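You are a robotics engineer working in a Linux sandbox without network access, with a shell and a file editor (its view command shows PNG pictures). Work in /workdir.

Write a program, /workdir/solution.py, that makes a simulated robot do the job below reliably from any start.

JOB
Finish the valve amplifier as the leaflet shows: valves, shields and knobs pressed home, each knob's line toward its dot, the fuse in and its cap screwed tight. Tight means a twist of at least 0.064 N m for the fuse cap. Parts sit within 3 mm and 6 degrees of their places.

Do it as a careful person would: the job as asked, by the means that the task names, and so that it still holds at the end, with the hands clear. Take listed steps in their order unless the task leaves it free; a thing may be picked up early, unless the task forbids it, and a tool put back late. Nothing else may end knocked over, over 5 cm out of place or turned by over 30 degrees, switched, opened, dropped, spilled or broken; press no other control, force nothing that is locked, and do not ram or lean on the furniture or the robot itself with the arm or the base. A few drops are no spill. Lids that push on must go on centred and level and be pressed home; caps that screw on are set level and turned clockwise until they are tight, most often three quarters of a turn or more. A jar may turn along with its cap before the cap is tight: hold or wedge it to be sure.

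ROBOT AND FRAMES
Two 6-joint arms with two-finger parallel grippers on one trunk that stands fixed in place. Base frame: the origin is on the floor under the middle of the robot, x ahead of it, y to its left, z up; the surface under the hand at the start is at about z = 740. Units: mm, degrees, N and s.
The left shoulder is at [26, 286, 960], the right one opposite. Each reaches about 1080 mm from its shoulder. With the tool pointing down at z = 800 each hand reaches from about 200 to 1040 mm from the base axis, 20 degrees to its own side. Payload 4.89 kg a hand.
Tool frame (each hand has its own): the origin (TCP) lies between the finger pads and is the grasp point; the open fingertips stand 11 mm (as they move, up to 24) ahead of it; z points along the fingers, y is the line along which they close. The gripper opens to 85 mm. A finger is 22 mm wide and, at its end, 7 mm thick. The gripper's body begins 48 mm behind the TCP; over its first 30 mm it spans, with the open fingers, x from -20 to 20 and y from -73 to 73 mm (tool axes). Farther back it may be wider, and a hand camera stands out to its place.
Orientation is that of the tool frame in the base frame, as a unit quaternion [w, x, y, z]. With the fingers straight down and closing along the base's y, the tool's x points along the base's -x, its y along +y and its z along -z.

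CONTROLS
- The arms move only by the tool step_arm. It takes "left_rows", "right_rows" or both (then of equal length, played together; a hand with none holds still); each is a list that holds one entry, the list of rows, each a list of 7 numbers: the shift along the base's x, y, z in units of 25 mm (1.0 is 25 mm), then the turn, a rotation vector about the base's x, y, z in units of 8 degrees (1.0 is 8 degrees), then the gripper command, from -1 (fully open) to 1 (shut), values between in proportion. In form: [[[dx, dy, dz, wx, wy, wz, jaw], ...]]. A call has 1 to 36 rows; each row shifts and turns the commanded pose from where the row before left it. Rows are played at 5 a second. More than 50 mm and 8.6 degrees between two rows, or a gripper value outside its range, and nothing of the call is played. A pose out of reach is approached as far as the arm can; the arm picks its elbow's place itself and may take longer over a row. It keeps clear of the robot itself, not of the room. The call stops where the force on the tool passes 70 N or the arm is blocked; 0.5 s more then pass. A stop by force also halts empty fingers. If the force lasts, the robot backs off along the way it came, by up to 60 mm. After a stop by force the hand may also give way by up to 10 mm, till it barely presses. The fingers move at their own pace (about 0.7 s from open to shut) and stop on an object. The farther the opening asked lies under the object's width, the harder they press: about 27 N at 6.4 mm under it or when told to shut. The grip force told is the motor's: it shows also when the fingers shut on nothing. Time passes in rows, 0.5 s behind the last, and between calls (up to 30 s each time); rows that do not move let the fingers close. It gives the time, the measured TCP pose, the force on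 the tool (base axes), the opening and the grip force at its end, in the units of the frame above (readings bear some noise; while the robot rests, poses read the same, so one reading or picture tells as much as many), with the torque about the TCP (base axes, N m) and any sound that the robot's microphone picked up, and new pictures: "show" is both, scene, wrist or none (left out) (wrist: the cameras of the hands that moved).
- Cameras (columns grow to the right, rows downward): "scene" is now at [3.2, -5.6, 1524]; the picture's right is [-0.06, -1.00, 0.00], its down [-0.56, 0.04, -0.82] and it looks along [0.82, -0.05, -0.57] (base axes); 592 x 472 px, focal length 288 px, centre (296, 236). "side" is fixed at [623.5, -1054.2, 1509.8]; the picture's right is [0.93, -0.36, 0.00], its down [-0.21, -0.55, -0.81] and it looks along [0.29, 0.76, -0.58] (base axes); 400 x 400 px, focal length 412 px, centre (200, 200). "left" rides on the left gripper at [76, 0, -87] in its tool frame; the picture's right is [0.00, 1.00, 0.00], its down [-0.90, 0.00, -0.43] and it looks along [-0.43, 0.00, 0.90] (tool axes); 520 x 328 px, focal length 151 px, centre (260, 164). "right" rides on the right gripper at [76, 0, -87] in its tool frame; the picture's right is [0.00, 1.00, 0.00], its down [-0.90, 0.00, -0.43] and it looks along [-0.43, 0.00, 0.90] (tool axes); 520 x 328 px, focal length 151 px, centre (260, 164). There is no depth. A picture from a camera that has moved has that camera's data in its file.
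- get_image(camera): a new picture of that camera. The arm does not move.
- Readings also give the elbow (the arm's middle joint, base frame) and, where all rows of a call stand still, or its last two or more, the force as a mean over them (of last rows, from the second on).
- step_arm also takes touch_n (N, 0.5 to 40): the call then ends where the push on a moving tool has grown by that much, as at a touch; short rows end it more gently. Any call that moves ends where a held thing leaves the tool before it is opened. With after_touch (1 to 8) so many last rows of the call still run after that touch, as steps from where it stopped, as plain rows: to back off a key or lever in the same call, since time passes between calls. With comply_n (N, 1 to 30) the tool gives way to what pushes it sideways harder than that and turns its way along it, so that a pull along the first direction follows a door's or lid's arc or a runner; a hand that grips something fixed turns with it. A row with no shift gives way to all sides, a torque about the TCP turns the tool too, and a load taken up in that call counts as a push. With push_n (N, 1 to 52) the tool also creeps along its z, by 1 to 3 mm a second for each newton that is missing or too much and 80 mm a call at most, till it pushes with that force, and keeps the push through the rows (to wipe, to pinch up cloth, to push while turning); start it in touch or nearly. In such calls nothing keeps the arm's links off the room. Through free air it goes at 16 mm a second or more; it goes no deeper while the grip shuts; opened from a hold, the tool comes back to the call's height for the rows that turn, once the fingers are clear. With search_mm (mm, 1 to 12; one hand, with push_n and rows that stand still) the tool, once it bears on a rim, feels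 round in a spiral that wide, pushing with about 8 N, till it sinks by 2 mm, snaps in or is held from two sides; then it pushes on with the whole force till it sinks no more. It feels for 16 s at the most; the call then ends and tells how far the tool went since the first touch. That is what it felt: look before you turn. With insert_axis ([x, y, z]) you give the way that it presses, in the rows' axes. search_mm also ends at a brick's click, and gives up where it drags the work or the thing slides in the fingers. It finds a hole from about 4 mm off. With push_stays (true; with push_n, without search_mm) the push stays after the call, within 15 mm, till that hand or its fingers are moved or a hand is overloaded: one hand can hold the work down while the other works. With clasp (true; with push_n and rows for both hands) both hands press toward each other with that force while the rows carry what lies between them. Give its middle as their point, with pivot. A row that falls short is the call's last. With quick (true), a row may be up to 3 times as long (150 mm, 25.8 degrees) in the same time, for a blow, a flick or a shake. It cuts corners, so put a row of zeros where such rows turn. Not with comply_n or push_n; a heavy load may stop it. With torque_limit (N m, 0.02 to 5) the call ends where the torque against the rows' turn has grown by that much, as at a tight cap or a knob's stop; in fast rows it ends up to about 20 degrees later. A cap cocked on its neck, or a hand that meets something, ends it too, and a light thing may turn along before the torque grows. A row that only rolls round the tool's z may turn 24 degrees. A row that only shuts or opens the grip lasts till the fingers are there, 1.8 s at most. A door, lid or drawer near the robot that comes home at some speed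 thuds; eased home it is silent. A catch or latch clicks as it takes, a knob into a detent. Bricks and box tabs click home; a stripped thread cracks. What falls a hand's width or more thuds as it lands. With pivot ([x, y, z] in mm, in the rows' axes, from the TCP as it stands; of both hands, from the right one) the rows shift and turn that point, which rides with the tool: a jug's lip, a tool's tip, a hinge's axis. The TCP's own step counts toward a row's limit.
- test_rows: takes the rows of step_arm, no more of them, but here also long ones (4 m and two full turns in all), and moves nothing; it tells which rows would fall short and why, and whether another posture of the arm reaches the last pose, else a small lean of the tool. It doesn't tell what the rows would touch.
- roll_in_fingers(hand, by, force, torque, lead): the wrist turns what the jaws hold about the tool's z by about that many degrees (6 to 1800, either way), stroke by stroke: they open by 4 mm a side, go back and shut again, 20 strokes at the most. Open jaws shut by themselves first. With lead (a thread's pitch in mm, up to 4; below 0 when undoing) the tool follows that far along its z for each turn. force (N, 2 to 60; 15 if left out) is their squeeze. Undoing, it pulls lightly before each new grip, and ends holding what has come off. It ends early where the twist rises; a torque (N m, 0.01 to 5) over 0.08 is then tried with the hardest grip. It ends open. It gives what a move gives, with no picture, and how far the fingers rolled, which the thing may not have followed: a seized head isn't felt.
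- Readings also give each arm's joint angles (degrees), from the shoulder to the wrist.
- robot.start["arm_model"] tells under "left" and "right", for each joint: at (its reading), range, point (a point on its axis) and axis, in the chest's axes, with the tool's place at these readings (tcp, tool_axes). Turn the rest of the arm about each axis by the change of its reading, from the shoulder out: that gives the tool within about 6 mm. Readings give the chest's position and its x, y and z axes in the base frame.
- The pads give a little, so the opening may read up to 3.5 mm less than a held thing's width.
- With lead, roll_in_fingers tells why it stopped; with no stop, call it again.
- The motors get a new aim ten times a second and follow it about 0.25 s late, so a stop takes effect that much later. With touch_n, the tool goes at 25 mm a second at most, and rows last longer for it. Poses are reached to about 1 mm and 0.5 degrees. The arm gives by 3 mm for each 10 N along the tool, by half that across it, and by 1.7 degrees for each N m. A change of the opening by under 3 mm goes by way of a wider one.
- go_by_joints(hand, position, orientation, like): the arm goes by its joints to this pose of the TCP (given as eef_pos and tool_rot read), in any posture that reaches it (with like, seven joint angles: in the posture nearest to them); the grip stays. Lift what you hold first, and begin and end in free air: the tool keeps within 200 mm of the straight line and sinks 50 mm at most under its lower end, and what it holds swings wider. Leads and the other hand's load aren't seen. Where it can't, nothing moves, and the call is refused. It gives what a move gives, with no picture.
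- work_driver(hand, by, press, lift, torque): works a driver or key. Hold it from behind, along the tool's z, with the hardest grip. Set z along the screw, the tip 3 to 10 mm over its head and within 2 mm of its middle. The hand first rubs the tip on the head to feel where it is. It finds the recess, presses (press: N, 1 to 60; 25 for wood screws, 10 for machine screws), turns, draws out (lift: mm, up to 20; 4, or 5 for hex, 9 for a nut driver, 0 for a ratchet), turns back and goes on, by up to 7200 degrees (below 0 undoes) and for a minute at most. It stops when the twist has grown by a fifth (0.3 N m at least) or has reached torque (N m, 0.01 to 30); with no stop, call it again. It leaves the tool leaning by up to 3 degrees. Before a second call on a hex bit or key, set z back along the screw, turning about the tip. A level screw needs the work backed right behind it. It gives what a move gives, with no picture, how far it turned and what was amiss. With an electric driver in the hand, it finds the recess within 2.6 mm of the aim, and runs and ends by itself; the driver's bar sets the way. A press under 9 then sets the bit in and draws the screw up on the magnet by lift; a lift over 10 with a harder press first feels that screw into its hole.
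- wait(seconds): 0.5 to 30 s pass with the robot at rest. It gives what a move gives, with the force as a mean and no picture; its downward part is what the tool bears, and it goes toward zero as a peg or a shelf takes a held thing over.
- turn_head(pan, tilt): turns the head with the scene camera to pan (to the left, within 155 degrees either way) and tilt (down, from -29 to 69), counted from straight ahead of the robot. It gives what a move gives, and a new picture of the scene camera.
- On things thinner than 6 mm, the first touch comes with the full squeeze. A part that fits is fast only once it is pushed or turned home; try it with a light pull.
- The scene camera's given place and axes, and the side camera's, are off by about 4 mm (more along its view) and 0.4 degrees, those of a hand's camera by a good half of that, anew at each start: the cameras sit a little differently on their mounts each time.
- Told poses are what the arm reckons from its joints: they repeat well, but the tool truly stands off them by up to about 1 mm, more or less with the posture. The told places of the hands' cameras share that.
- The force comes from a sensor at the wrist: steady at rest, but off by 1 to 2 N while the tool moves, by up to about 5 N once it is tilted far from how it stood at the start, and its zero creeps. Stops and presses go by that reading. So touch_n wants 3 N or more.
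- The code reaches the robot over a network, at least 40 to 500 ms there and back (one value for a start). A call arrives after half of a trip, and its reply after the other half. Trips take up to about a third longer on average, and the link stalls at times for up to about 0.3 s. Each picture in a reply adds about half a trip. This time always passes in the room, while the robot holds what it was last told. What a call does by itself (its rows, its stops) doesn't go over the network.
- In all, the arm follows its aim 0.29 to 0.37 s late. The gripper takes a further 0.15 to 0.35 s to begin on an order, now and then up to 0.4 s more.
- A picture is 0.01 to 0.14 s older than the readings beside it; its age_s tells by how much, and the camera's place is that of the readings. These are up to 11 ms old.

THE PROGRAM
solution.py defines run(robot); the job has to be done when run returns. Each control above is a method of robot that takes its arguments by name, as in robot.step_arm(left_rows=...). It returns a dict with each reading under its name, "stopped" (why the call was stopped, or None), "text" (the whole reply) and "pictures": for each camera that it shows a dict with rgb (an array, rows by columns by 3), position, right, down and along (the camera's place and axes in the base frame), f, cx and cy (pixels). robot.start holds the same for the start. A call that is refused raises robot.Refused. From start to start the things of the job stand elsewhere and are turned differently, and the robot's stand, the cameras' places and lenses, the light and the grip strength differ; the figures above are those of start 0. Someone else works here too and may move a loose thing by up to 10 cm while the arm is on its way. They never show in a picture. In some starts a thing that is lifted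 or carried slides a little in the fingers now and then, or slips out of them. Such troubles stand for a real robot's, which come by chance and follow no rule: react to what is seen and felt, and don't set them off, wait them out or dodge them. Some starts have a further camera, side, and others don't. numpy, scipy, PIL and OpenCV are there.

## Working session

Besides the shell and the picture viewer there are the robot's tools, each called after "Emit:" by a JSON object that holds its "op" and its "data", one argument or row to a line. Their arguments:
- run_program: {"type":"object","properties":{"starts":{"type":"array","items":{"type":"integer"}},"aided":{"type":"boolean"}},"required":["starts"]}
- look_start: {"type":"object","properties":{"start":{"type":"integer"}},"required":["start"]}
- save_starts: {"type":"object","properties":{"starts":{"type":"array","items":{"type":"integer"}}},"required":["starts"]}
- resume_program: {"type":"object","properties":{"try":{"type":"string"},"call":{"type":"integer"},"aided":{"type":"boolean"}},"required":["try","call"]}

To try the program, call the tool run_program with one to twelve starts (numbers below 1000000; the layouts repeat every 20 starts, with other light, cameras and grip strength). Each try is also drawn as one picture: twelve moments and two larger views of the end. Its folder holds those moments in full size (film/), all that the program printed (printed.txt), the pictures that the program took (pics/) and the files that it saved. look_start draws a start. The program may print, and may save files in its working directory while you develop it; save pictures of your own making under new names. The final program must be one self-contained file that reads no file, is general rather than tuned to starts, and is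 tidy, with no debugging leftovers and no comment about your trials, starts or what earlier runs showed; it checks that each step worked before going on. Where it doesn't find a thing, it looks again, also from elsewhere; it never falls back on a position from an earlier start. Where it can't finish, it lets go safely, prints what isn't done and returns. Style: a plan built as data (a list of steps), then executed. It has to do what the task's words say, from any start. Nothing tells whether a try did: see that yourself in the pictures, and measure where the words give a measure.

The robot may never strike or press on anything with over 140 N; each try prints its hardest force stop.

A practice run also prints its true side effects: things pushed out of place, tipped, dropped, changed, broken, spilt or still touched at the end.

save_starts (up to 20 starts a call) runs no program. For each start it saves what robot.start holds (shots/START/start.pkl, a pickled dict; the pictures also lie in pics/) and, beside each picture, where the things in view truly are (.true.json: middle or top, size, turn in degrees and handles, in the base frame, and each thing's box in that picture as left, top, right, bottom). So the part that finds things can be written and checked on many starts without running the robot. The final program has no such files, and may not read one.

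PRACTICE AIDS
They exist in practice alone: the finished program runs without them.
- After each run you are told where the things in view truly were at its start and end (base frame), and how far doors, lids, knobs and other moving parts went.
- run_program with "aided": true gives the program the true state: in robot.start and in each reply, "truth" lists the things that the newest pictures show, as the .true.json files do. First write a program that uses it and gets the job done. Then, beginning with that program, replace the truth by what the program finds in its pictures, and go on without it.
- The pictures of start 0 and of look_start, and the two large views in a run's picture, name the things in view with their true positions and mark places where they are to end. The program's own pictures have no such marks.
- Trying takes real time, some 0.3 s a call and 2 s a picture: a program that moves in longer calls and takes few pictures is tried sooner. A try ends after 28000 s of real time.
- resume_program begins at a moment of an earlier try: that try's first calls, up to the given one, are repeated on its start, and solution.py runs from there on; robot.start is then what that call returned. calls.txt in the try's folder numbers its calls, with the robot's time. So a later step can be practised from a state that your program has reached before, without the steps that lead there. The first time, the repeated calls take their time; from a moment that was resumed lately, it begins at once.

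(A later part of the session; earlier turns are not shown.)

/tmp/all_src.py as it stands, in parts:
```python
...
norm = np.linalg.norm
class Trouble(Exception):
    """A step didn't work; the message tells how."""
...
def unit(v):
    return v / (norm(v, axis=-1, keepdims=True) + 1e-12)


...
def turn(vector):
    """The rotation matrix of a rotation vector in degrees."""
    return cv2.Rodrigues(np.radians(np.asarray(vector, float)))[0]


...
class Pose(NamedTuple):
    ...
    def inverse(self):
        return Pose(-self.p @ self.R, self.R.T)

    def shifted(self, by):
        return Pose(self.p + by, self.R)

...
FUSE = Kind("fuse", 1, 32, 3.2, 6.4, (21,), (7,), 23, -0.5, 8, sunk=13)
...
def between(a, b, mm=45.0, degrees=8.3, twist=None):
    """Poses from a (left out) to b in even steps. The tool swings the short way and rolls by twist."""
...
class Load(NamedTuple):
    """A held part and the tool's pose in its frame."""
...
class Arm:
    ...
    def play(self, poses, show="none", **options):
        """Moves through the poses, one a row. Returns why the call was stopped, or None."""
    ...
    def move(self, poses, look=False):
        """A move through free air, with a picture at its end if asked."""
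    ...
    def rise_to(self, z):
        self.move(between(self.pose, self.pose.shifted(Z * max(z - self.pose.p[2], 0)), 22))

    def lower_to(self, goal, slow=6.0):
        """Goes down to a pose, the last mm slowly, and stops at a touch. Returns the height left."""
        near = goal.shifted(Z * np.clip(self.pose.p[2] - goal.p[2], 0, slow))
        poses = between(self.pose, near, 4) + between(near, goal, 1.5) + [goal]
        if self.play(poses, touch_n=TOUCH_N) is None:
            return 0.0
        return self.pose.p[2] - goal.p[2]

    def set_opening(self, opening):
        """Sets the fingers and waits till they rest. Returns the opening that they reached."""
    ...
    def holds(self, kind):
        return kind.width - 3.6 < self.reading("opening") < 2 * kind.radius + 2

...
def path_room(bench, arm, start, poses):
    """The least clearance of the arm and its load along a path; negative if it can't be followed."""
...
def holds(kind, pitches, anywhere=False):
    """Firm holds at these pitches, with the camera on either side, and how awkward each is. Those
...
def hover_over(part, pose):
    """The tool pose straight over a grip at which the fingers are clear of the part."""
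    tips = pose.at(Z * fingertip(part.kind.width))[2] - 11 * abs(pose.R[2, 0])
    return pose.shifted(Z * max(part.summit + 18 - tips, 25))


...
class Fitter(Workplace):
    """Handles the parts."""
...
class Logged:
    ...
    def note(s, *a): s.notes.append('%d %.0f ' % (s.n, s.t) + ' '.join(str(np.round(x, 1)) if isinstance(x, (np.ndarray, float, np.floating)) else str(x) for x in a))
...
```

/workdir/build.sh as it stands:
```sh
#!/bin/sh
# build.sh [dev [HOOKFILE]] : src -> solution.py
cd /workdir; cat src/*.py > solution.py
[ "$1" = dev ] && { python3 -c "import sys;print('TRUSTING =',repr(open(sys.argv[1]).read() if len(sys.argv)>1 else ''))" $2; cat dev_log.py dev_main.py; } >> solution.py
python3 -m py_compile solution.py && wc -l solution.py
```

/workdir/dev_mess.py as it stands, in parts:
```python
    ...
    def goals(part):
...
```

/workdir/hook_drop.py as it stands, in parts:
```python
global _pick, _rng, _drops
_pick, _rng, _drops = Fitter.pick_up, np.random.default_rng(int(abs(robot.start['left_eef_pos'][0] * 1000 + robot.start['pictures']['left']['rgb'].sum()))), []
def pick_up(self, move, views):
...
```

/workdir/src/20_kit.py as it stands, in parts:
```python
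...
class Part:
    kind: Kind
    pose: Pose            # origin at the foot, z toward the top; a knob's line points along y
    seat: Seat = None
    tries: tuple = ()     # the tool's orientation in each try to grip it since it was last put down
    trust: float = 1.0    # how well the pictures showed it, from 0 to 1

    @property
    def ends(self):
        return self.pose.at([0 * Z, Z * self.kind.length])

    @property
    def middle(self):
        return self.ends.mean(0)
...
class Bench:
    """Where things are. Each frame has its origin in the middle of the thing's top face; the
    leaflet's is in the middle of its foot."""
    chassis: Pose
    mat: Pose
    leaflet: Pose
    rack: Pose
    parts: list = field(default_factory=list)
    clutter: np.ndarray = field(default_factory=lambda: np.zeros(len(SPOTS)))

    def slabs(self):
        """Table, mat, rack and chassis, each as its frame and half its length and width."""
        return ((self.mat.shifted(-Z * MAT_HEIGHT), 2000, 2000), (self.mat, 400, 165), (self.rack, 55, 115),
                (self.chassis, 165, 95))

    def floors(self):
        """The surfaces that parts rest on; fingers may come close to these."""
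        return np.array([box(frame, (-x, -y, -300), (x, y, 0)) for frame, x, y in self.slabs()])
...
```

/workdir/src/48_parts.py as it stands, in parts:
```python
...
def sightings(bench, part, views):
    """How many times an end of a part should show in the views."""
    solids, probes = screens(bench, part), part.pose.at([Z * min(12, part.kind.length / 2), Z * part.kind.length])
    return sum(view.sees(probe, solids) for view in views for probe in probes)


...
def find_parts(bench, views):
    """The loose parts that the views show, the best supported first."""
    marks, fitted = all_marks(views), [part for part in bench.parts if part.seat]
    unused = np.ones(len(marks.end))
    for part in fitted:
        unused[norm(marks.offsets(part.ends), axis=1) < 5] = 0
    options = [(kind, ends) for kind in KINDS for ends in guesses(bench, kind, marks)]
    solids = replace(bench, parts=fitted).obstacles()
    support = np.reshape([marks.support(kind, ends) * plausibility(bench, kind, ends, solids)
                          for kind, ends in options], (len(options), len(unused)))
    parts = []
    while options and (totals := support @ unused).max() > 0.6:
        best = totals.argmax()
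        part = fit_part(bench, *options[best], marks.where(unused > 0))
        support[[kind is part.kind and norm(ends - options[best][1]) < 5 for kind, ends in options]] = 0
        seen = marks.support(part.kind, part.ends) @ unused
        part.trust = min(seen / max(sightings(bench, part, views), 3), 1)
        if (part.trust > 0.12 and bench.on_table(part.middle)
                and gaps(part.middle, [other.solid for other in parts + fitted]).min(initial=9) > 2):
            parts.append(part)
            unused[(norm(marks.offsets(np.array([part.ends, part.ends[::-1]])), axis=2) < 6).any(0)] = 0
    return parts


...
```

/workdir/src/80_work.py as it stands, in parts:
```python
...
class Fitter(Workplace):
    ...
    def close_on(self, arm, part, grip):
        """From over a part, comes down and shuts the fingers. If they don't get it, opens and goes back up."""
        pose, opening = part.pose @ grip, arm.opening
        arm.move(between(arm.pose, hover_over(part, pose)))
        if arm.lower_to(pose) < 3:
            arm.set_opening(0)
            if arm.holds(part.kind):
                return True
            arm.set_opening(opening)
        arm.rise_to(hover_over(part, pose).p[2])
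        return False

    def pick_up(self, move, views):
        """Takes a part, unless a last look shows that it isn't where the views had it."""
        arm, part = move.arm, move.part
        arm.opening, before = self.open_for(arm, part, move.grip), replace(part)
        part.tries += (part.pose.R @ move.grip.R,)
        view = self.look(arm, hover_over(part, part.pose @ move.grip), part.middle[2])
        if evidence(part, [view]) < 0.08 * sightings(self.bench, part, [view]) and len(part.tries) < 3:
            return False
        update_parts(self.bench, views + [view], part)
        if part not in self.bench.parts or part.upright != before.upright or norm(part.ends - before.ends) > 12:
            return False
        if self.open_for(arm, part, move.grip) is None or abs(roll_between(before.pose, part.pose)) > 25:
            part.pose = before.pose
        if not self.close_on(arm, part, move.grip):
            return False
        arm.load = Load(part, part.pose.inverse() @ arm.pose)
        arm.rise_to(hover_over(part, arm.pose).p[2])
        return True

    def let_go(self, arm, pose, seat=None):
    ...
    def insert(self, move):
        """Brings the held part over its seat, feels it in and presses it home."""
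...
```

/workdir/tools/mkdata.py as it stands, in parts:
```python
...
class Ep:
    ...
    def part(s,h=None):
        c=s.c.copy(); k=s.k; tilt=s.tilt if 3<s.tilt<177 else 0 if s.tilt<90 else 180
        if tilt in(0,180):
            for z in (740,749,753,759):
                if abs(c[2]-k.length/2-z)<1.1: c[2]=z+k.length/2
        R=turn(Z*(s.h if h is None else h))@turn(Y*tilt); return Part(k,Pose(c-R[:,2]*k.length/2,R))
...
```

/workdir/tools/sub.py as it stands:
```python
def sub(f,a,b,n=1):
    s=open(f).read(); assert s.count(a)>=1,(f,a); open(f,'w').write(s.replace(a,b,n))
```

View /workdir/v/a.png

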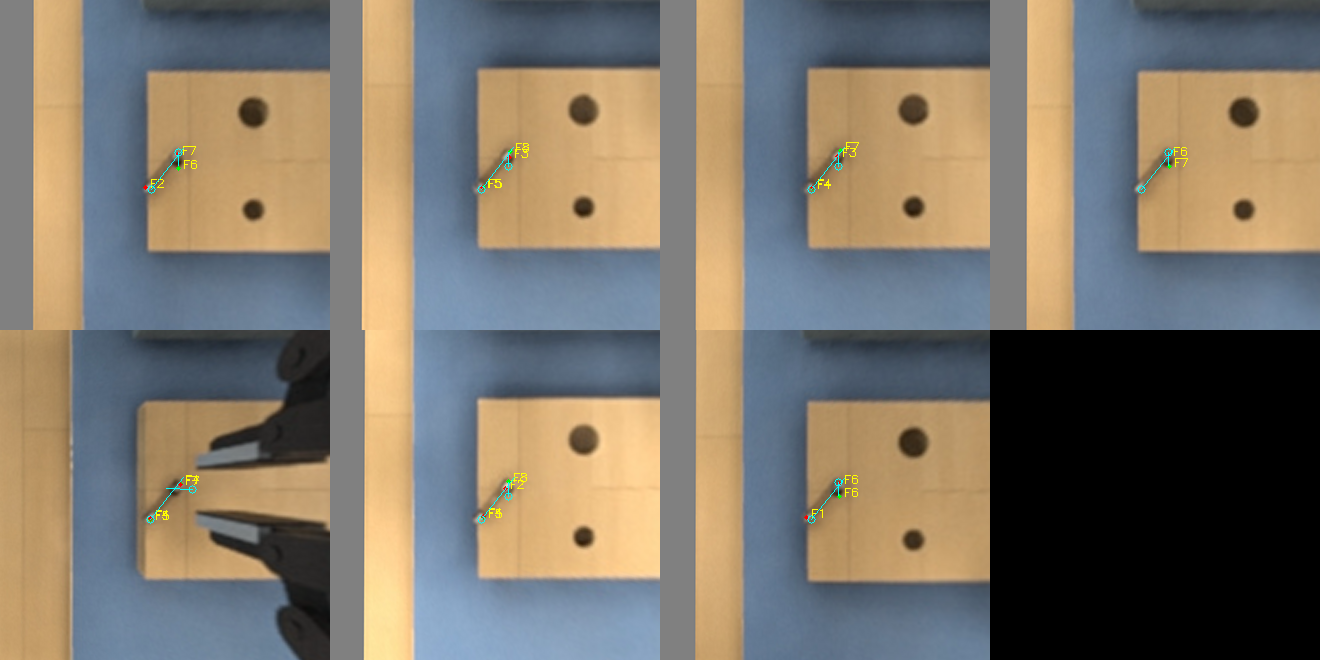

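```bash
cd /workdir && cat > /tmp/e1.py <<'E'
import sys; sys.path.insert(0,'tools')
from sub import sub
sub('src/20_kit.py','''    parts: list = field(default_factory=list)
''','''    parts: list = field(default_factory=list)
    phantoms: list = field(default_factory=list)   # standing parts that the fingers found not to be there
''')
sub('src/48_parts.py','''        part.trust = min(seen / max(sightings(bench, part, views), 3), 1)
''','''        refuted = sum(old.kind is part.kind and norm(old.ends - part.ends) < 8 for old in bench.phantoms)
        part.trust = min(seen / max(sightings(bench, part, views), 3), 1) * 0.2 ** refuted
''')
sub('src/80_work.py','''        """From over a part, comes down and shuts the fingers. If they don't get it, opens and goes back up."""
        pose, opening = part.pose @ grip, arm.opening
        arm.move(between(arm.pose, hover_over(part, pose)))
        if arm.lower_to(pose) < 3:
            arm.set_opening(0)
            if arm.holds(part.kind):
                return True
            arm.set_opening(opening)
''','''        """From over a part, comes down and shuts the fingers. If they don't get it, opens and goes back up.
        For a thin part that lies they go on down to the floor."""
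        pose, opening = part.pose @ grip, arm.opening
        deeper = 4.0 if part.kind.radius < 5 and abs(part.tilt - 90) < 10 else 0.0
        arm.move(between(arm.pose, hover_over(part, pose)))
        if arm.lower_to(pose.shifted(-Z * deeper), 6 + deeper) < 3 + deeper:
            if arm.set_opening(0) < 2 and part.upright:
                self.bench.phantoms.append(replace(part))
            if arm.holds(part.kind):
                return True
            arm.set_opening(opening)
''')
sub('src/80_work.py','''        arm.load = Load(part, part.pose.inverse() @ arm.pose)
        arm.rise_to(hover_over(part, arm.pose).p[2])
        return True
''','''        arm.load, self.bench.phantoms = Load(part, part.pose.inverse() @ arm.pose), []
        arm.rise_to(hover_over(part, arm.pose).p[2])
        return True
''')
E
python3 /tmp/e1.py; cat tools/hook.py; cat tools/mkall.sh; sed -n 150,164p runs/020_start134/notes.txt | cut -c1-170; sed -n 145,168p runs/020_start127/notes.txt | cut -c1-170
```

```text
"""hook.py RUN CALL FIRST_GOAL LAST_GOAL : code that restores the program's state from the first picture at or after CALL"""
exec(open('/workdir/tools/base.py').read())
log,ex=load(sys.argv[1],False); st=next(l['state'] for l in log if l['call']>=int(sys.argv[2]))
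def lit(x):
    if isinstance(x,np.ndarray): return 'np.array(%r)'%x.tolist()
    if isinstance(x,dict): return '{'+','.join('%r:%s'%(k,lit(v)) for k,v in x.items())+'}'
    if isinstance(x,(list,tuple)): return '['+','.join(map(lit,x))+']'
    return repr(float(x)) if isinstance(x,np.floating) else repr(x)
print('''global build_plan, _bp
_bp = build_plan
def build_plan(f):
    st = %s
    f.bench = Bench(**{k: Pose(*v) for k, v in st['bench'].items()}); S = {s.name: s for s in SEATS}
    f.bench.parts = [Part(KINDS[k], Pose(*p), S.get(s), trust=t) for k, p, s, h, t in st['parts']]
    for a in f.arms: a.mount = st['mounts'][a.name]; a.opening = a.reading('opening')
    plan = _bp(f); goals = [s.goal for s in plan]
    return plan[goals.index(%r):goals.index(%r) + 1] + plan[-1:]
'''%(lit(st),sys.argv[3],sys.argv[4]))
#!/bin/bash
cd /workdir; R=$(ls -d ${RUNS:-runs/009_* runs/01[0-5]_*}); python3 tools/mkdata.py $1 $(echo "$R" | awk 'NR%2') > /tmp/a.txt &  python3 tools/mkdata.py $1 $(echo "$R" | awk 'NR%2==0') > /tmp/b.txt; wait
347 843 survey -> 15 [('fuse', [627.0, 301.0, 769.0], 89, np.float64(0.19))] [923.6  44.9 743.5]
349 848 inspect -> fuse True trust 0.4 err [ 9.6 -7.2 -0.5] tilt 0/90
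349 848 pick_up left fuse [636.6 293.8 768.5] tilt 0.0 pitch 0.0 cost 6.0 fuse
350 850 pick_up -> False 18.5
352 855 inspect -> fuse True trust 0.4 err [ 9.5 -7.6 -0.5] tilt 0/90
352 855 pick_up left fuse [636.5 293.4 768.5] tilt 0.0 pitch 0.0 cost 8.4 fuse
353 858 close_on err [ 8.8 -8.  -0.5] tilt 0/90 open 18
358 867 close_on -> False 17.9
358 867 pick_up -> False 17.9
360 872 inspect -> fuse True trust 0.4 err [ 9.2 -7.5 -0.5] tilt 0/90
360 872 pick_up left fuse [636.2 293.5 768.5] tilt 0.0 pitch 0.0 cost 10.4 fuse
361 876 close_on err [ 8.  -5.3 -0.5] tilt 0/90 open 18
366 885 close_on -> False 17.9
366 885 pick_up -> False 17.9
371 901 inspect -> fuse True trust 0.3 err [ 0.3 -0.8 -0.3] tilt 89/90
331 886 close_on -> True 28.1
332 888 pick_up -> True 28.1
333 891 refit_chassis -> share 0.9 [760.   79.8 793.2] -90.1
336 900     step_arm ['the left tool went since the first touch: [-0.5, -0.2, -0.9]', 'heard: snap', 'stopped in row 5 (left hand): it sank and bears again, or is held fr
336 900 press -> True foot [ 4.8 -8.3  3.7]
338 903 let_go ->
340 908 inspect -> fuse True trust 0.8 err [ 0.2 -0.5  0.3] tilt 0/0
340 908 pick_up left fuse [688.2 344.5 769.3] tilt 0.0 pitch 0.0 cost 4.3 fuse
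341 911 close_on err [-0.2 -0.5  0.3] tilt 0/0 open 18
345 918 close_on -> True 6.4
346 920 pick_up -> True 6.4
346 920 DROP fuse [687.8 344.5 828.5]
347 923 free_hands
362 955 refit_chassis -> share 1.0 [760.   79.6 793.2] -90.0
368 980 inspect -> fuse True trust 0.4 err [-5.4 -6.3  0.2] tilt 91/90
368 980 survey -> 15 [('fuse', [682.0, 353.0, 769.0], 91, np.float64(0.42))] [977.5  67.8 739.1]
373 995 inspect -> fuse True trust 0.3 err [-0.3  0.6  0.4] tilt 90/90
373 995 pick_up left fuse [686.7 359.6 769.4] tilt 90.4 pitch 45.0 cost 12.5 [540.4 119.3 738.9]
374 999 close_on err [-0.3  0.6  0.4] tilt 90/90 open 18
378 1007 close_on -> True 5.5
379 1008 pick_up -> True 5.5
380 1010     step_arm ['stopped in row 4 (left hand): the held thing left the tool; the commanded pose is now the measured one']
380 1010 set_down RAISED Trouble('the fuse slipped out of the fingers')
380 1010 free_hands
```

```bash
cd /workdir && cat > hook_fuse.py <<'E'
global _pick, _rng, _drops, _bp, build_plan
_bp = build_plan
def build_plan(f):
    plan = _bp(f); goals = [s.goal for s in plan]
    return plan[:4] + [plan[goals.index('fit the fuse')]] + plan[-1:]
_pick, _rng, _drops = Fitter.pick_up, np.random.default_rng(int(abs(robot.start['left_eef_pos'][0] * 1000 + robot.start['pictures']['left']['rgb'].sum()))), []
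def pick_up(self, move, views):
    if not _pick(self, move, views): return False
    arm, kind = move.arm, move.part.kind
    if len(_drops) < 2 and kind is FUSE and move.seat:
        _drops.append(kind); way = unit((self.bench.chassis.p - arm.pose.p) * (1, 1, 0)) @ turn(Z * _rng.uniform(-50, 50))
        goal = arm.pose.shifted(Z * _rng.uniform(0, 20) + way * _rng.uniform(0, 40)); poses = between(arm.pose, goal, 8)
        if path_room(self.bench, arm, arm.pose, poses) < 5: poses = [arm.pose] * 4
        self.robot.note('DROP', kind.name, arm.pose.p); arm.opening = kind.width + 12; arm.play(poses + poses[-1:] * 3)
        self.bench.parts.remove(move.part); arm.load = None
        raise Trouble('DROP ' + kind.name)
    return True
Fitter.pick_up = pick_up
E
./build.sh dev hook_fuse.py
```

```text
2562 solution.py
```

Emit:
{"op": "run_program", "data": {
  "starts": [140,141,142,145,147,148,150,152,154,157],
  "aided": true
}}

```text
start 140: the program ran to its end; ended at 273 s after 108 calls; force stops 0; side effects: none; picture: runs/021_start140/film.png
truly, at the start (base frame, mm): power valve middle [676.0, 282.0, 799.0], turned 83.0 degrees; power valve middle [906.0, -11.0, 799.0], turned 127.0 degrees; rectifier valve middle [906.0, 101.0, 789.0], turned -60.0 degrees; small valve middle [735.0, 225.0, 788.0], turned -90.0 degrees; small valve middle [800.0, 225.0, 788.0], turned -90.0 degrees; small valve middle [865.0, 225.0, 788.0], turned -90.0 degrees; valve shield middle [921.0, -102.0, 781.0], turned -124.0 degrees; valve shield middle [900.0, -227.0, 781.0], turned 43.0 degrees; valve shield middle [932.0, -379.0, 781.0], turned -180.0 degrees; fuse cap middle [923.0, -469.0, 761.0], turned -142.0 degrees; control knob middle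 [784.0, -310.0, 758.0], turned -102.0 degrees; control knob middle [776.0, -408.0, 758.0], turned 26.0 degrees; control knob middle [735.0, -536.0, 749.0], turned -103.0 degrees; control knob middle [659.0, -440.0, 758.0], turned 16.0 degrees; valve rack middle [785.0, 195.0, 757.0], turned -90.0 degrees; amplifier chassis middle [760.0, -70.0, 800.0], turned -90.0 degrees
truly, at the end (base frame, mm): power valve middle [676.0, 282.0, 799.0], turned 83.0 degrees; power valve middle [906.0, -11.0, 799.0], turned 127.0 degrees; rectifier valve middle [906.0, 101.0, 789.0], turned -60.0 degrees; small valve middle [735.0, 225.0, 788.0], turned -90.0 degrees; small valve middle [800.0, 225.0, 788.0], turned -90.0 degrees; small valve middle [865.0, 225.0, 788.0], turned -90.0 degrees; valve shield middle [921.0, -102.0, 781.0], turned -124.0 degrees; valve shield middle [900.0, -227.0, 781.0], turned 43.0 degrees; valve shield middle [932.0, -379.0, 781.0], turned -180.0 degrees; fuse cap middle [923.0, -469.0, 761.0], turned -142.0 degrees; control knob middle [784.0, -310.0, 758.0], turned -102.0 degrees; control knob middle [776.0, -408.0, 758.0], turned 26.0 degrees; control knob middle [735.0, -536.0, 749.0], turned -103.0 degrees; control knob middle [659.0, -440.0, 758.0], turned 16.0 degrees
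Couldn't fit the fuse: DROP fuse.
Couldn't fit the fuse: DROP fuse.
The amplifier is finished.
t 273 calls 108 pics 79 real 432

start 141: the program ran to its end; ended at 428 s after 167 calls; force stops 0; side effects: none; picture: runs/021_start141/film.png
truly, at the start (base frame, mm): power valve middle [494.0, 398.0, 761.0], turned -87.0 degrees; power valve middle [514.0, 324.0, 790.0], turned -99.0 degrees; rectifier valve middle [577.0, 451.0, 789.0], turned 77.0 degrees; small valve middle [635.0, 375.0, 788.0], turned -90.0 degrees; small valve middle [700.0, 375.0, 788.0], turned -90.0 degrees; small valve middle [765.0, 375.0, 788.0], turned -90.0 degrees; valve shield middle [537.0, -55.0, 781.0], turned 177.0 degrees; valve shield middle [788.0, -160.0, 781.0], turned 19.0 degrees; valve shield middle [599.0, -131.0, 781.0], turned 53.0 degrees; fuse cap middle [584.0, -307.0, 761.0], turned 13.0 degrees; control knob middle [654.0, -270.0, 758.0], turned -74.0 degrees; control knob middle [540.0, -116.0, 758.0], turned 166.0 degrees; control knob middle [804.0, 100.0, 758.0], turned 88.0 degrees; control knob middle [791.0, -12.0, 758.0], turned 113.0 degrees; valve rack middle [685.0, 345.0, 757.0], turned -90.0 degrees; amplifier chassis middle [660.0, 80.0, 800.0], turned -90.0 degrees
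truly, at the end (base frame, mm): amplifier fuse middle [652.0, -5.0, 809.0], turned -12.0 degrees; power valve middle [494.0, 398.0, 761.0], turned -87.0 degrees; power valve middle [514.0, 324.0, 790.0], turned -99.0 degrees; rectifier valve middle [577.0, 451.0, 789.0], turned 77.0 degrees; small valve middle [635.0, 376.0, 788.0], turned -90.0 degrees; small valve middle [700.0, 375.0, 788.0], turned -90.0 degrees; small valve middle [765.0, 375.0, 788.0], turned -90.0 degrees; valve shield middle [537.0, -55.0, 781.0], turned 177.0 degrees; valve shield middle [788.0, -160.0, 781.0], turned 19.0 degrees; valve shield middle [599.0, -131.0, 781.0], turned 53.0 degrees; fuse cap middle [584.0, -307.0, 761.0], turned 13.0 degrees; control knob middle [654.0, -270.0, 758.0], turned -74.0 degrees; control knob middle [540.0, -116.0, 758.0], turned 166.0 degrees; control knob middle [804.0, 100.0, 758.0], turned 88.0 degrees; control knob middle [791.0, -12.0, 758.0], turned 113.0 degrees
Couldn't fit the fuse: DROP fuse.
Couldn't fit the fuse: DROP fuse.
The amplifier is finished.
t 428 calls 167 pics 133 real 758

start 142: the program ran to its end; ended at 423 s after 143 calls; force stops 0; side effects: none; picture: runs/021_start142/film.png
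truly, at the start (base frame, mm): power valve middle [832.0, 444.0, 799.0], turned 46.0 degrees; power valve middle [929.0, 142.0, 799.0], turned 176.0 degrees; rectifier valve middle [606.0, 109.0, 780.0], turned -109.0 degrees; small valve middle [735.0, 375.0, 788.0], turned -90.0 degrees; small valve middle [800.0, 375.0, 788.0], turned -90.0 degrees; small valve middle [865.0, 375.0, 788.0], turned -90.0 degrees; valve shield middle [830.0, -311.0, 781.0], turned 165.0 degrees; valve shield middle [607.0, -363.0, 772.0], turned 139.0 degrees; valve shield middle [760.0, -118.0, 781.0], turned -35.0 degrees; fuse cap middle [735.0, -242.0, 761.0], turned -95.0 degrees; control knob middle [909.0, -202.0, 758.0], turned 49.0 degrees; control knob middle [586.0, -36.0, 749.0], turned 73.0 degrees; control knob middle [916.0, -311.0, 758.0], turned 147.0 degrees; control knob middle [935.0, -154.0, 758.0], turned -104.0 degrees; amplifier chassis middle [760.0, 80.0, 800.0], turned -90.0 degrees; valve rack middle [785.0, 345.0, 757.0], turned -90.0 degrees
truly, at the end (base frame, mm): amplifier fuse middle [752.0, -5.0, 809.0], turned -150.0 degrees; power valve middle [832.0, 444.0, 799.0], turned 46.0 degrees; power valve middle [929.0, 142.0, 799.0], turned 176.0 degrees; rectifier valve middle [606.0, 109.0, 780.0], turned -109.0 degrees; small valve middle [735.0, 376.0, 788.0], turned -90.0 degrees; small valve middle [800.0, 376.0, 788.0], turned -90.0 degrees; small valve middle [865.0, 375.0, 788.0], turned -90.0 degrees; valve shield middle [830.0, -311.0, 781.0], turned 165.0 degrees; valve shield middle [607.0, -363.0, 772.0], turned 139.0 degrees; valve shield middle [760.0, -118.0, 781.0], turned -35.0 degrees; fuse cap middle [735.0, -242.0, 761.0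], turned -95.0 degrees; control knob middle [909.0, -202.0, 758.0], turned 49.0 degrees; control knob middle [586.0, -36.0, 749.0], turned 73.0 degrees; control knob middle [916.0, -311.0, 758.0], turned 147.0 degrees; control knob middle [935.0, -154.0, 758.0], turned -104.0 degrees
Couldn't fit the fuse: DROP fuse.
Couldn't fit the fuse: DROP fuse.
The amplifier is finished.
t 423 calls 143 pics 98 real 670

start 145: the program ran to its end; ended at 272 s after 114 calls; force stops 0; side effects: none; picture: runs/021_start145/film.png
truly, at the start (base frame, mm): power valve middle [601.0, 456.0, 799.0], turned 131.0 degrees; power valve middle [791.0, 85.0, 799.0], turned 33.0 degrees; rectifier valve middle [766.0, 432.0, 789.0], turned 9.0 degrees; small valve middle [635.0, 375.0, 788.0], turned -90.0 degrees; small valve middle [700.0, 375.0, 788.0], turned -90.0 degrees; small valve middle [765.0, 375.0, 788.0], turned -90.0 degrees; valve shield middle [831.0, 16.0, 781.0], turned 147.0 degrees; valve shield middle [570.0, -237.0, 781.0], turned -69.0 degrees; valve shield middle [760.0, -169.0, 781.0], turned 73.0 degrees; fuse cap middle [834.0, -300.0, 761.0], turned -81.0 degrees; control knob middle [693.0, -141.0, 758.0], turned 65.0 degrees; control knob middle [841.0, -232.0, 758.0], turned -44.0 degrees; control knob middle [552.0, -120.0, 758.0], turned -5.0 degrees; control knob middle [715.0, -272.0, 758.0], turned 92.0 degrees; valve rack middle [685.0, 345.0, 757.0], turned -90.0 degrees; amplifier chassis middle [660.0, 80.0, 800.0], turned -90.0 degrees
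truly, at the end (base frame, mm): amplifier fuse middle [652.0, -5.0, 809.0], turned -120.0 degrees; power valve middle [601.0, 456.0, 799.0], turned 131.0 degrees; power valve middle [791.0, 85.0, 799.0], turned 33.0 degrees; rectifier valve middle [766.0, 432.0, 789.0], turned 9.0 degrees; valve shield middle [831.0, 16.0, 781.0], turned 147.0 degrees; valve shield middle [570.0, -237.0, 781.0], turned -69.0 degrees; valve shield middle [760.0, -169.0, 781.0], turned 73.0 degrees; fuse cap middle [834.0, -300.0, 761.0], turned -81.0 degrees; control knob middle [693.0, -141.0, 758.0], turned 65.0 degrees; control knob middle [552.0, -120.0, 758.0], turned -5.0 degrees; control knob middle [715.0, -272.0, 758.0], turned 92.0 degrees
Couldn't fit the fuse: DROP fuse.
Couldn't fit the fuse: DROP fuse.
The amplifier is finished.
t 272 calls 114 pics 87 real 470

start 147: the program ran to its end; ended at 486 s after 173 calls; force stops 0; side effects: none; picture: runs/021_start147/film.png
truly, at the start (base frame, mm): power valve middle [896.0, 434.0, 799.0], turned 172.0 degrees; power valve middle [707.0, 459.0, 799.0], turned -114.0 degrees; rectifier valve middle [919.0, 322.0, 789.0], turned -108.0 degrees; small valve middle [735.0, 375.0, 788.0], turned -90.0 degrees; small valve middle [800.0, 375.0, 788.0], turned -90.0 degrees; small valve middle [865.0, 375.0, 788.0], turned -90.0 degrees; valve shield middle [917.0, -128.0, 781.0], turned 74.0 degrees; valve shield middle [630.0, -236.0, 781.0], turned -102.0 degrees; valve shield middle [877.0, -309.0, 781.0], turned 97.0 degrees; fuse cap middle [780.0, -120.0, 761.0], turned 125.0 degrees; control knob middle [687.0, -192.0, 758.0], turned 60.0 degrees; control knob middle [818.0, -346.0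, 749.0], turned 45.0 degrees; control knob middle [923.0, -226.0, 758.0], turned -51.0 degrees; control knob middle [816.0, -229.0, 758.0], turned 51.0 degrees; valve rack middle [785.0, 345.0, 757.0], turned -90.0 degrees; amplifier chassis middle [760.0, 80.0, 800.0], turned -90.0 degrees
truly, at the end (base frame, mm): amplifier fuse middle [752.0, -5.0, 809.0], turned -152.0 degrees; power valve middle [896.0, 434.0, 799.0], turned 172.0 degrees; power valve middle [707.0, 459.0, 799.0], turned -114.0 degrees; rectifier valve middle [919.0, 322.0, 789.0], turned -108.0 degrees; small valve middle [735.0, 375.0, 788.0], turned -90.0 degrees; small valve middle [800.0, 375.0, 788.0], turned -90.0 degrees; small valve middle [865.0, 375.0, 788.0], turned -90.0 degrees; valve shield middle [917.0, -128.0, 781.0], turned 74.0 degrees; valve shield middle [630.0, -236.0, 781.0], turned -102.0 degrees; valve shield middle [877.0, -309.0, 781.0], turned 97.0 degrees; fuse cap middle [780.0, -120.0, 761.0], turned 125.0 degrees; control knob middle [687.0, -192.0, 758.0], turned 60.0 degrees; control knob middle [818.0, -346.0, 749.0], turned 45.0 degrees; control knob middle [923.0, -226.0, 758.0], turned -51.0 degrees; control knob middle [816.0, -229.0, 758.0], turned 51.0 degrees
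Couldn't fit the fuse: DROP fuse.
Couldn't fit the fuse: no fuse can be gripped.
Couldn't fit the fuse: DROP fuse.
The amplifier is finished.
t 486 calls 173 pics 123 real 780

start 148: the program ran to its end; ended at 288 s after 116 calls; force stops 0; side effects: none; picture: runs/021_start148/film.png
truly, at the start (base frame, mm): power valve middle [829.0, 230.0, 799.0], turned 163.0 degrees; power valve middle [666.0, 287.0, 799.0], turned -91.0 degrees; rectifier valve middle [492.0, 81.0, 780.0], turned -69.0 degrees; small valve middle [635.0, 225.0, 788.0], turned -90.0 degrees; small valve middle [700.0, 225.0, 788.0], turned -90.0 degrees; small valve middle [765.0, 225.0, 788.0], turned -90.0 degrees; valve shield middle [535.0, -236.0, 781.0], turned 177.0 degrees; valve shield middle [799.0, -79.0, 781.0], turned -115.0 degrees; valve shield middle [692.0, -468.0, 781.0], turned 40.0 degrees; fuse cap middle [814.0, -450.0, 761.0], turned 146.0 degrees; control knob middle [459.0, -136.0, 749.0], turned 177.0 degrees; control knob middle [574.0, -379.0, 758.0], turned 35.0 degrees; control knob middle [630.0, -433.0, 758.0], turned 31.0 degrees; control knob middle [851.0, -403.0, 758.0], turned -102.0 degrees; valve rack middle [685.0, 195.0, 757.0], turned -90.0 degrees; amplifier chassis middle [660.0, -70.0, 800.0], turned -90.0 degrees
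truly, at the end (base frame, mm): amplifier fuse middle [652.0, -156.0, 809.0], turned -119.0 degrees; power valve middle [829.0, 230.0, 799.0], turned 163.0 degrees; power valve middle [666.0, 287.0, 799.0], turned -91.0 degrees; rectifier valve middle [492.0, 81.0, 780.0], turned -69.0 degrees; small valve middle [635.0, 225.0, 788.0], turned -90.0 degrees; small valve middle [700.0, 225.0, 788.0], turned -90.0 degrees; small valve middle [765.0, 225.0, 788.0], turned -90.0 degrees; valve shield middle [535.0, -236.0, 781.0], turned 177.0 degrees; valve shield middle [799.0, -79.0, 781.0], turned -115.0 degrees; valve shield middle [692.0, -468.0, 781.0], turned 40.0 degrees; fuse cap middle [814.0, -450.0, 761.0], turned 146.0 degrees; control knob middle [459.0, -136.0, 749.0], turned 177.0 degrees; control knob middle [574.0, -379.0, 758.0], turned 35.0 degrees; control knob middle [630.0, -433.0, 758.0], turned 31.0 degrees; control knob middle [851.0, -403.0, 758.0], turned -102.0 degrees
Couldn't fit the fuse: DROP fuse.
Couldn't fit the fuse: DROP fuse.
The amplifier is finished.
t 288 calls 116 pics 86 real 469

start 150: the program ran to its end; ended at 641 s after 229 calls; force stops 0; side effects: none; picture: runs/021_start150/film.png
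truly, at the start (base frame, mm): power valve middle [677.0, 297.0, 799.0], turned 26.0 degrees; power valve middle [548.0, 309.0, 799.0], turned -44.0 degrees; rectifier valve middle [495.0, 177.0, 789.0], turned -52.0 degrees; small valve middle [585.0, 225.0, 788.0], turned -90.0 degrees; small valve middle [650.0, 225.0, 788.0], turned -90.0 degrees; small valve middle [715.0, 225.0, 788.0], turned -90.0 degrees; valve shield middle [777.0, -108.0, 781.0], turned -135.0 degrees; valve shield middle [863.0, -458.0, 772.0], turned -133.0 degrees; valve shield middle [737.0, -514.0, 772.0], turned -48.0 degrees; fuse cap middle [523.0, -375.0, 761.0], turned -90.0 degrees; control knob middle [690.0, -289.0, 758.0], turned -69.0 degrees; control knob middle [795.0, -384.0, 758.0], turned -23.0 degrees; control knob middle [679.0, -446.0, 758.0], turned -41.0 degrees; control knob middle [603.0, -305.0, 758.0], turned 19.0 degrees; valve rack middle [635.0, 195.0, 757.0], turned -90.0 degrees; amplifier chassis middle [610.0, -70.0, 800.0], turned -90.0 degrees
truly, at the end (base frame, mm): power valve middle [677.0, 297.0, 799.0], turned 26.0 degrees; power valve middle [548.0, 309.0, 799.0], turned -44.0 degrees; rectifier valve middle [390.0, 60.0, 780.0], turned -67.0 degrees; small valve middle [585.0, 225.0, 788.0], turned -90.0 degrees; small valve middle [650.0, 225.0, 788.0], turned -90.0 degrees; small valve middle [715.0, 225.0, 788.0], turned -90.0 degrees; valve shield middle [777.0, -108.0, 781.0], turned -135.0 degrees; valve shield middle [863.0, -458.0, 772.0], turned -133.0 degrees; valve shield middle [737.0, -514.0, 772.0], turned -48.0 degrees; fuse cap middle [523.0, -375.0, 761.0], turned -90.0 degrees; control knob middle [690.0, -289.0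, 758.0], turned -69.0 degrees; control knob middle [795.0, -384.0, 758.0], turned -23.0 degrees; control knob middle [679.0, -446.0, 758.0], turned -41.0 degrees; control knob middle [603.0, -305.0, 758.0], turned 19.0 degrees
Couldn't fit the fuse: DROP fuse.
Couldn't fit the fuse: no fuse can be gripped.
Couldn't fit the fuse: DROP fuse.
The amplifier is finished.
t 641 calls 229 pics 151 real 1124

start 152: the program ran to its end; ended at 352 s after 146 calls; force stops 0; side effects: none; picture: runs/021_start152/film.png
truly, at the start (base frame, mm): power valve middle [730.0, 331.0, 799.0], turned -117.0 degrees; power valve middle [647.0, 333.0, 799.0], turned -86.0 degrees; rectifier valve middle [803.0, 343.0, 789.0], turned 75.0 degrees; small valve middle [735.0, 275.0, 788.0], turned -90.0 degrees; small valve middle [800.0, 275.0, 788.0], turned -90.0 degrees; small valve middle [865.0, 275.0, 788.0], turned -90.0 degrees; valve shield middle [950.0, -271.0, 781.0], turned 57.0 degrees; valve shield middle [730.0, -412.0, 781.0], turned 103.0 degrees; valve shield middle [705.0, -362.0, 781.0], turned 34.0 degrees; fuse cap middle [634.0, -180.0, 761.0], turned 73.0 degrees; control knob middle [562.0, -101.0, 749.0], turned -53.0 degrees; control knob middle [807.0, -507.0, 749.0], turned -69.0 degrees; control knob middle [733.0, -498.0, 749.0], turned 125.0 degrees; amplifier chassis middle [760.0, -20.0, 800.0], turned -90.0 degrees; amplifier project board middle [790.0, -20.0, 744.0], turned -90.0 degrees; valve rack middle [785.0, 245.0, 757.0], turned -90.0 degrees
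truly, at the end (base frame, mm): power valve middle [730.0, 331.0, 799.0], turned -117.0 degrees; power valve middle [647.0, 333.0, 799.0], turned -86.0 degrees; rectifier valve middle [803.0, 343.0, 789.0], turned 75.0 degrees; small valve middle [735.0, 275.0, 788.0], turned -90.0 degrees; small valve middle [800.0, 275.0, 788.0], turned -90.0 degrees; small valve middle [865.0, 275.0, 788.0], turned -90.0 degrees; valve shield middle [950.0, -271.0, 781.0], turned 57.0 degrees; valve shield middle [730.0, -412.0, 781.0], turned 103.0 degrees; valve shield middle [705.0, -362.0, 781.0], turned 34.0 degrees; fuse cap middle [634.0, -180.0, 761.0], turned 73.0 degrees; control knob middle [562.0, -101.0, 749.0], turned -53.0 degrees; control knob middle [807.0, -507.0, 749.0], turned -69.0 degrees; control knob middle [733.0, -498.0, 749.0], turned 125.0 degrees
Couldn't fit the fuse: DROP fuse.
Couldn't fit the fuse: DROP fuse.
The amplifier is finished.
t 352 calls 146 pics 107 real 586

start 154: the program ran to its end; ended at 325 s after 129 calls; force stops 0; side effects: none; picture: runs/021_start154/film.png
truly, at the start (base frame, mm): power valve middle [743.0, 416.0, 799.0], turned 117.0 degrees; power valve middle [873.0, 45.0, 799.0], turned -32.0 degrees; rectifier valve middle [605.0, 362.0, 789.0], turned -156.0 degrees; small valve middle [685.0, 325.0, 788.0], turned -90.0 degrees; small valve middle [750.0, 325.0, 788.0], turned -90.0 degrees; small valve middle [815.0, 325.0, 788.0], turned -90.0 degrees; valve shield middle [853.0, -347.0, 781.0], turned -16.0 degrees; valve shield middle [577.0, -201.0, 781.0], turned 31.0 degrees; valve shield middle [653.0, -309.0, 781.0], turned -174.0 degrees; fuse cap middle [806.0, -403.0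, 752.0], turned 88.0 degrees; control knob middle [862.0, -280.0, 758.0], turned 86.0 degrees; control knob middle [829.0, -204.0, 758.0], turned -125.0 degrees; control knob middle [755.0, -446.0, 749.0], turned -3.0 degrees; control knob middle [759.0, -306.0, 758.0], turned -136.0 degrees; valve rack middle [735.0, 295.0, 757.0], turned -90.0 degrees; amplifier chassis middle [710.0, 30.0, 800.0], turned -90.0 degrees
truly, at the end (base frame, mm): amplifier fuse middle [702.0, -55.0, 809.0], turned 128.0 degrees; power valve middle [743.0, 416.0, 799.0], turned 117.0 degrees; power valve middle [873.0, 45.0, 799.0], turned -32.0 degrees; rectifier valve middle [605.0, 362.0, 789.0], turned -156.0 degrees; small valve middle [685.0, 325.0, 788.0], turned -90.0 degrees; small valve middle [750.0, 325.0, 788.0], turned -90.0 degrees; small valve middle [815.0, 325.0, 788.0], turned -90.0 degrees; valve shield middle [853.0, -347.0, 781.0], turned -16.0 degrees; valve shield middle [577.0, -201.0, 781.0], turned 31.0 degrees; valve shield middle [653.0, -309.0, 781.0], turned -174.0 degrees; fuse cap middle [806.0, -403.0, 752.0], turned 88.0 degrees; control knob middle [829.0, -204.0, 758.0], turned -125.0 degrees; control knob middle [755.0, -446.0, 749.0], turned -3.0 degrees; control knob middle [759.0, -306.0, 758.0], turned -136.0 degrees
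Couldn't fit the fuse: DROP fuse.
Couldn't fit the fuse: DROP fuse.
The amplifier is finished.
t 325 calls 129 pics 93 real 564

start 157: the program ran to its end; ended at 398 s after 140 calls; force stops 0; side effects: none; picture: runs/021_start157/film.png
truly, at the start (base frame, mm): power valve middle [852.0, 172.0, 799.0], turned -79.0 degrees; power valve middle [848.0, 40.0, 799.0], turned 75.0 degrees; rectifier valve middle [882.0, 407.0, 789.0], turned 142.0 degrees; small valve middle [685.0, 375.0, 788.0], turned -90.0 degrees; small valve middle [750.0, 375.0, 788.0], turned -90.0 degrees; small valve middle [815.0, 375.0, 788.0], turned -90.0 degrees; valve shield middle [862.0, -133.0, 781.0], turned 167.0 degrees; valve shield middle [677.0, -357.0, 755.0], turned -159.0 degrees; valve shield middle [654.0, -278.0, 781.0], turned -36.0 degrees; fuse cap middle [749.0, -390.0, 752.0], turned 14.0 degrees; control knob middle [624.0, -195.0, 758.0], turned -108.0 degrees; control knob middle [844.0, -216.0, 758.0], turned 140.0 degrees; control knob middle [862.0, -360.0, 749.0], turned -71.0 degrees; control knob middle [582.0, 62.0, 758.0], turned 72.0 degrees; valve rack middle [735.0, 345.0, 757.0], turned -90.0 degrees; amplifier chassis middle [710.0, 80.0, 800.0], turned -90.0 degrees
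truly, at the end (base frame, mm): amplifier fuse middle [702.0, -5.0, 809.0], turned 103.0 degrees; power valve middle [852.0, 172.0, 799.0], turned -79.0 degrees; power valve middle [848.0, 40.0, 799.0], turned 75.0 degrees; rectifier valve middle [882.0, 407.0, 789.0], turned 142.0 degrees; small valve middle [685.0, 375.0, 788.0], turned -90.0 degrees; small valve middle [815.0, 375.0, 788.0], turned -90.0 degrees; valve shield middle [862.0, -133.0, 781.0], turned 167.0 degrees; valve shield middle [677.0, -357.0, 755.0], turned -159.0 degrees; valve shield middle [654.0, -278.0, 781.0], turned -36.0 degrees; fuse cap middle [749.0, -390.0, 752.0], turned 14.0 degrees; control knob middle [624.0, -195.0, 758.0], turned -108.0 degrees; control knob middle [844.0, -216.0, 758.0], turned 140.0 degrees; control knob middle [862.0, -360.0, 749.0], turned -71.0 degrees; control knob middle [582.0, 62.0, 758.0], turned 72.0 degrees
Couldn't fit the fuse: DROP fuse.
Couldn't fit the fuse: DROP fuse.
The amplifier is finished.
t 398 calls 140 pics 104 real 635
```

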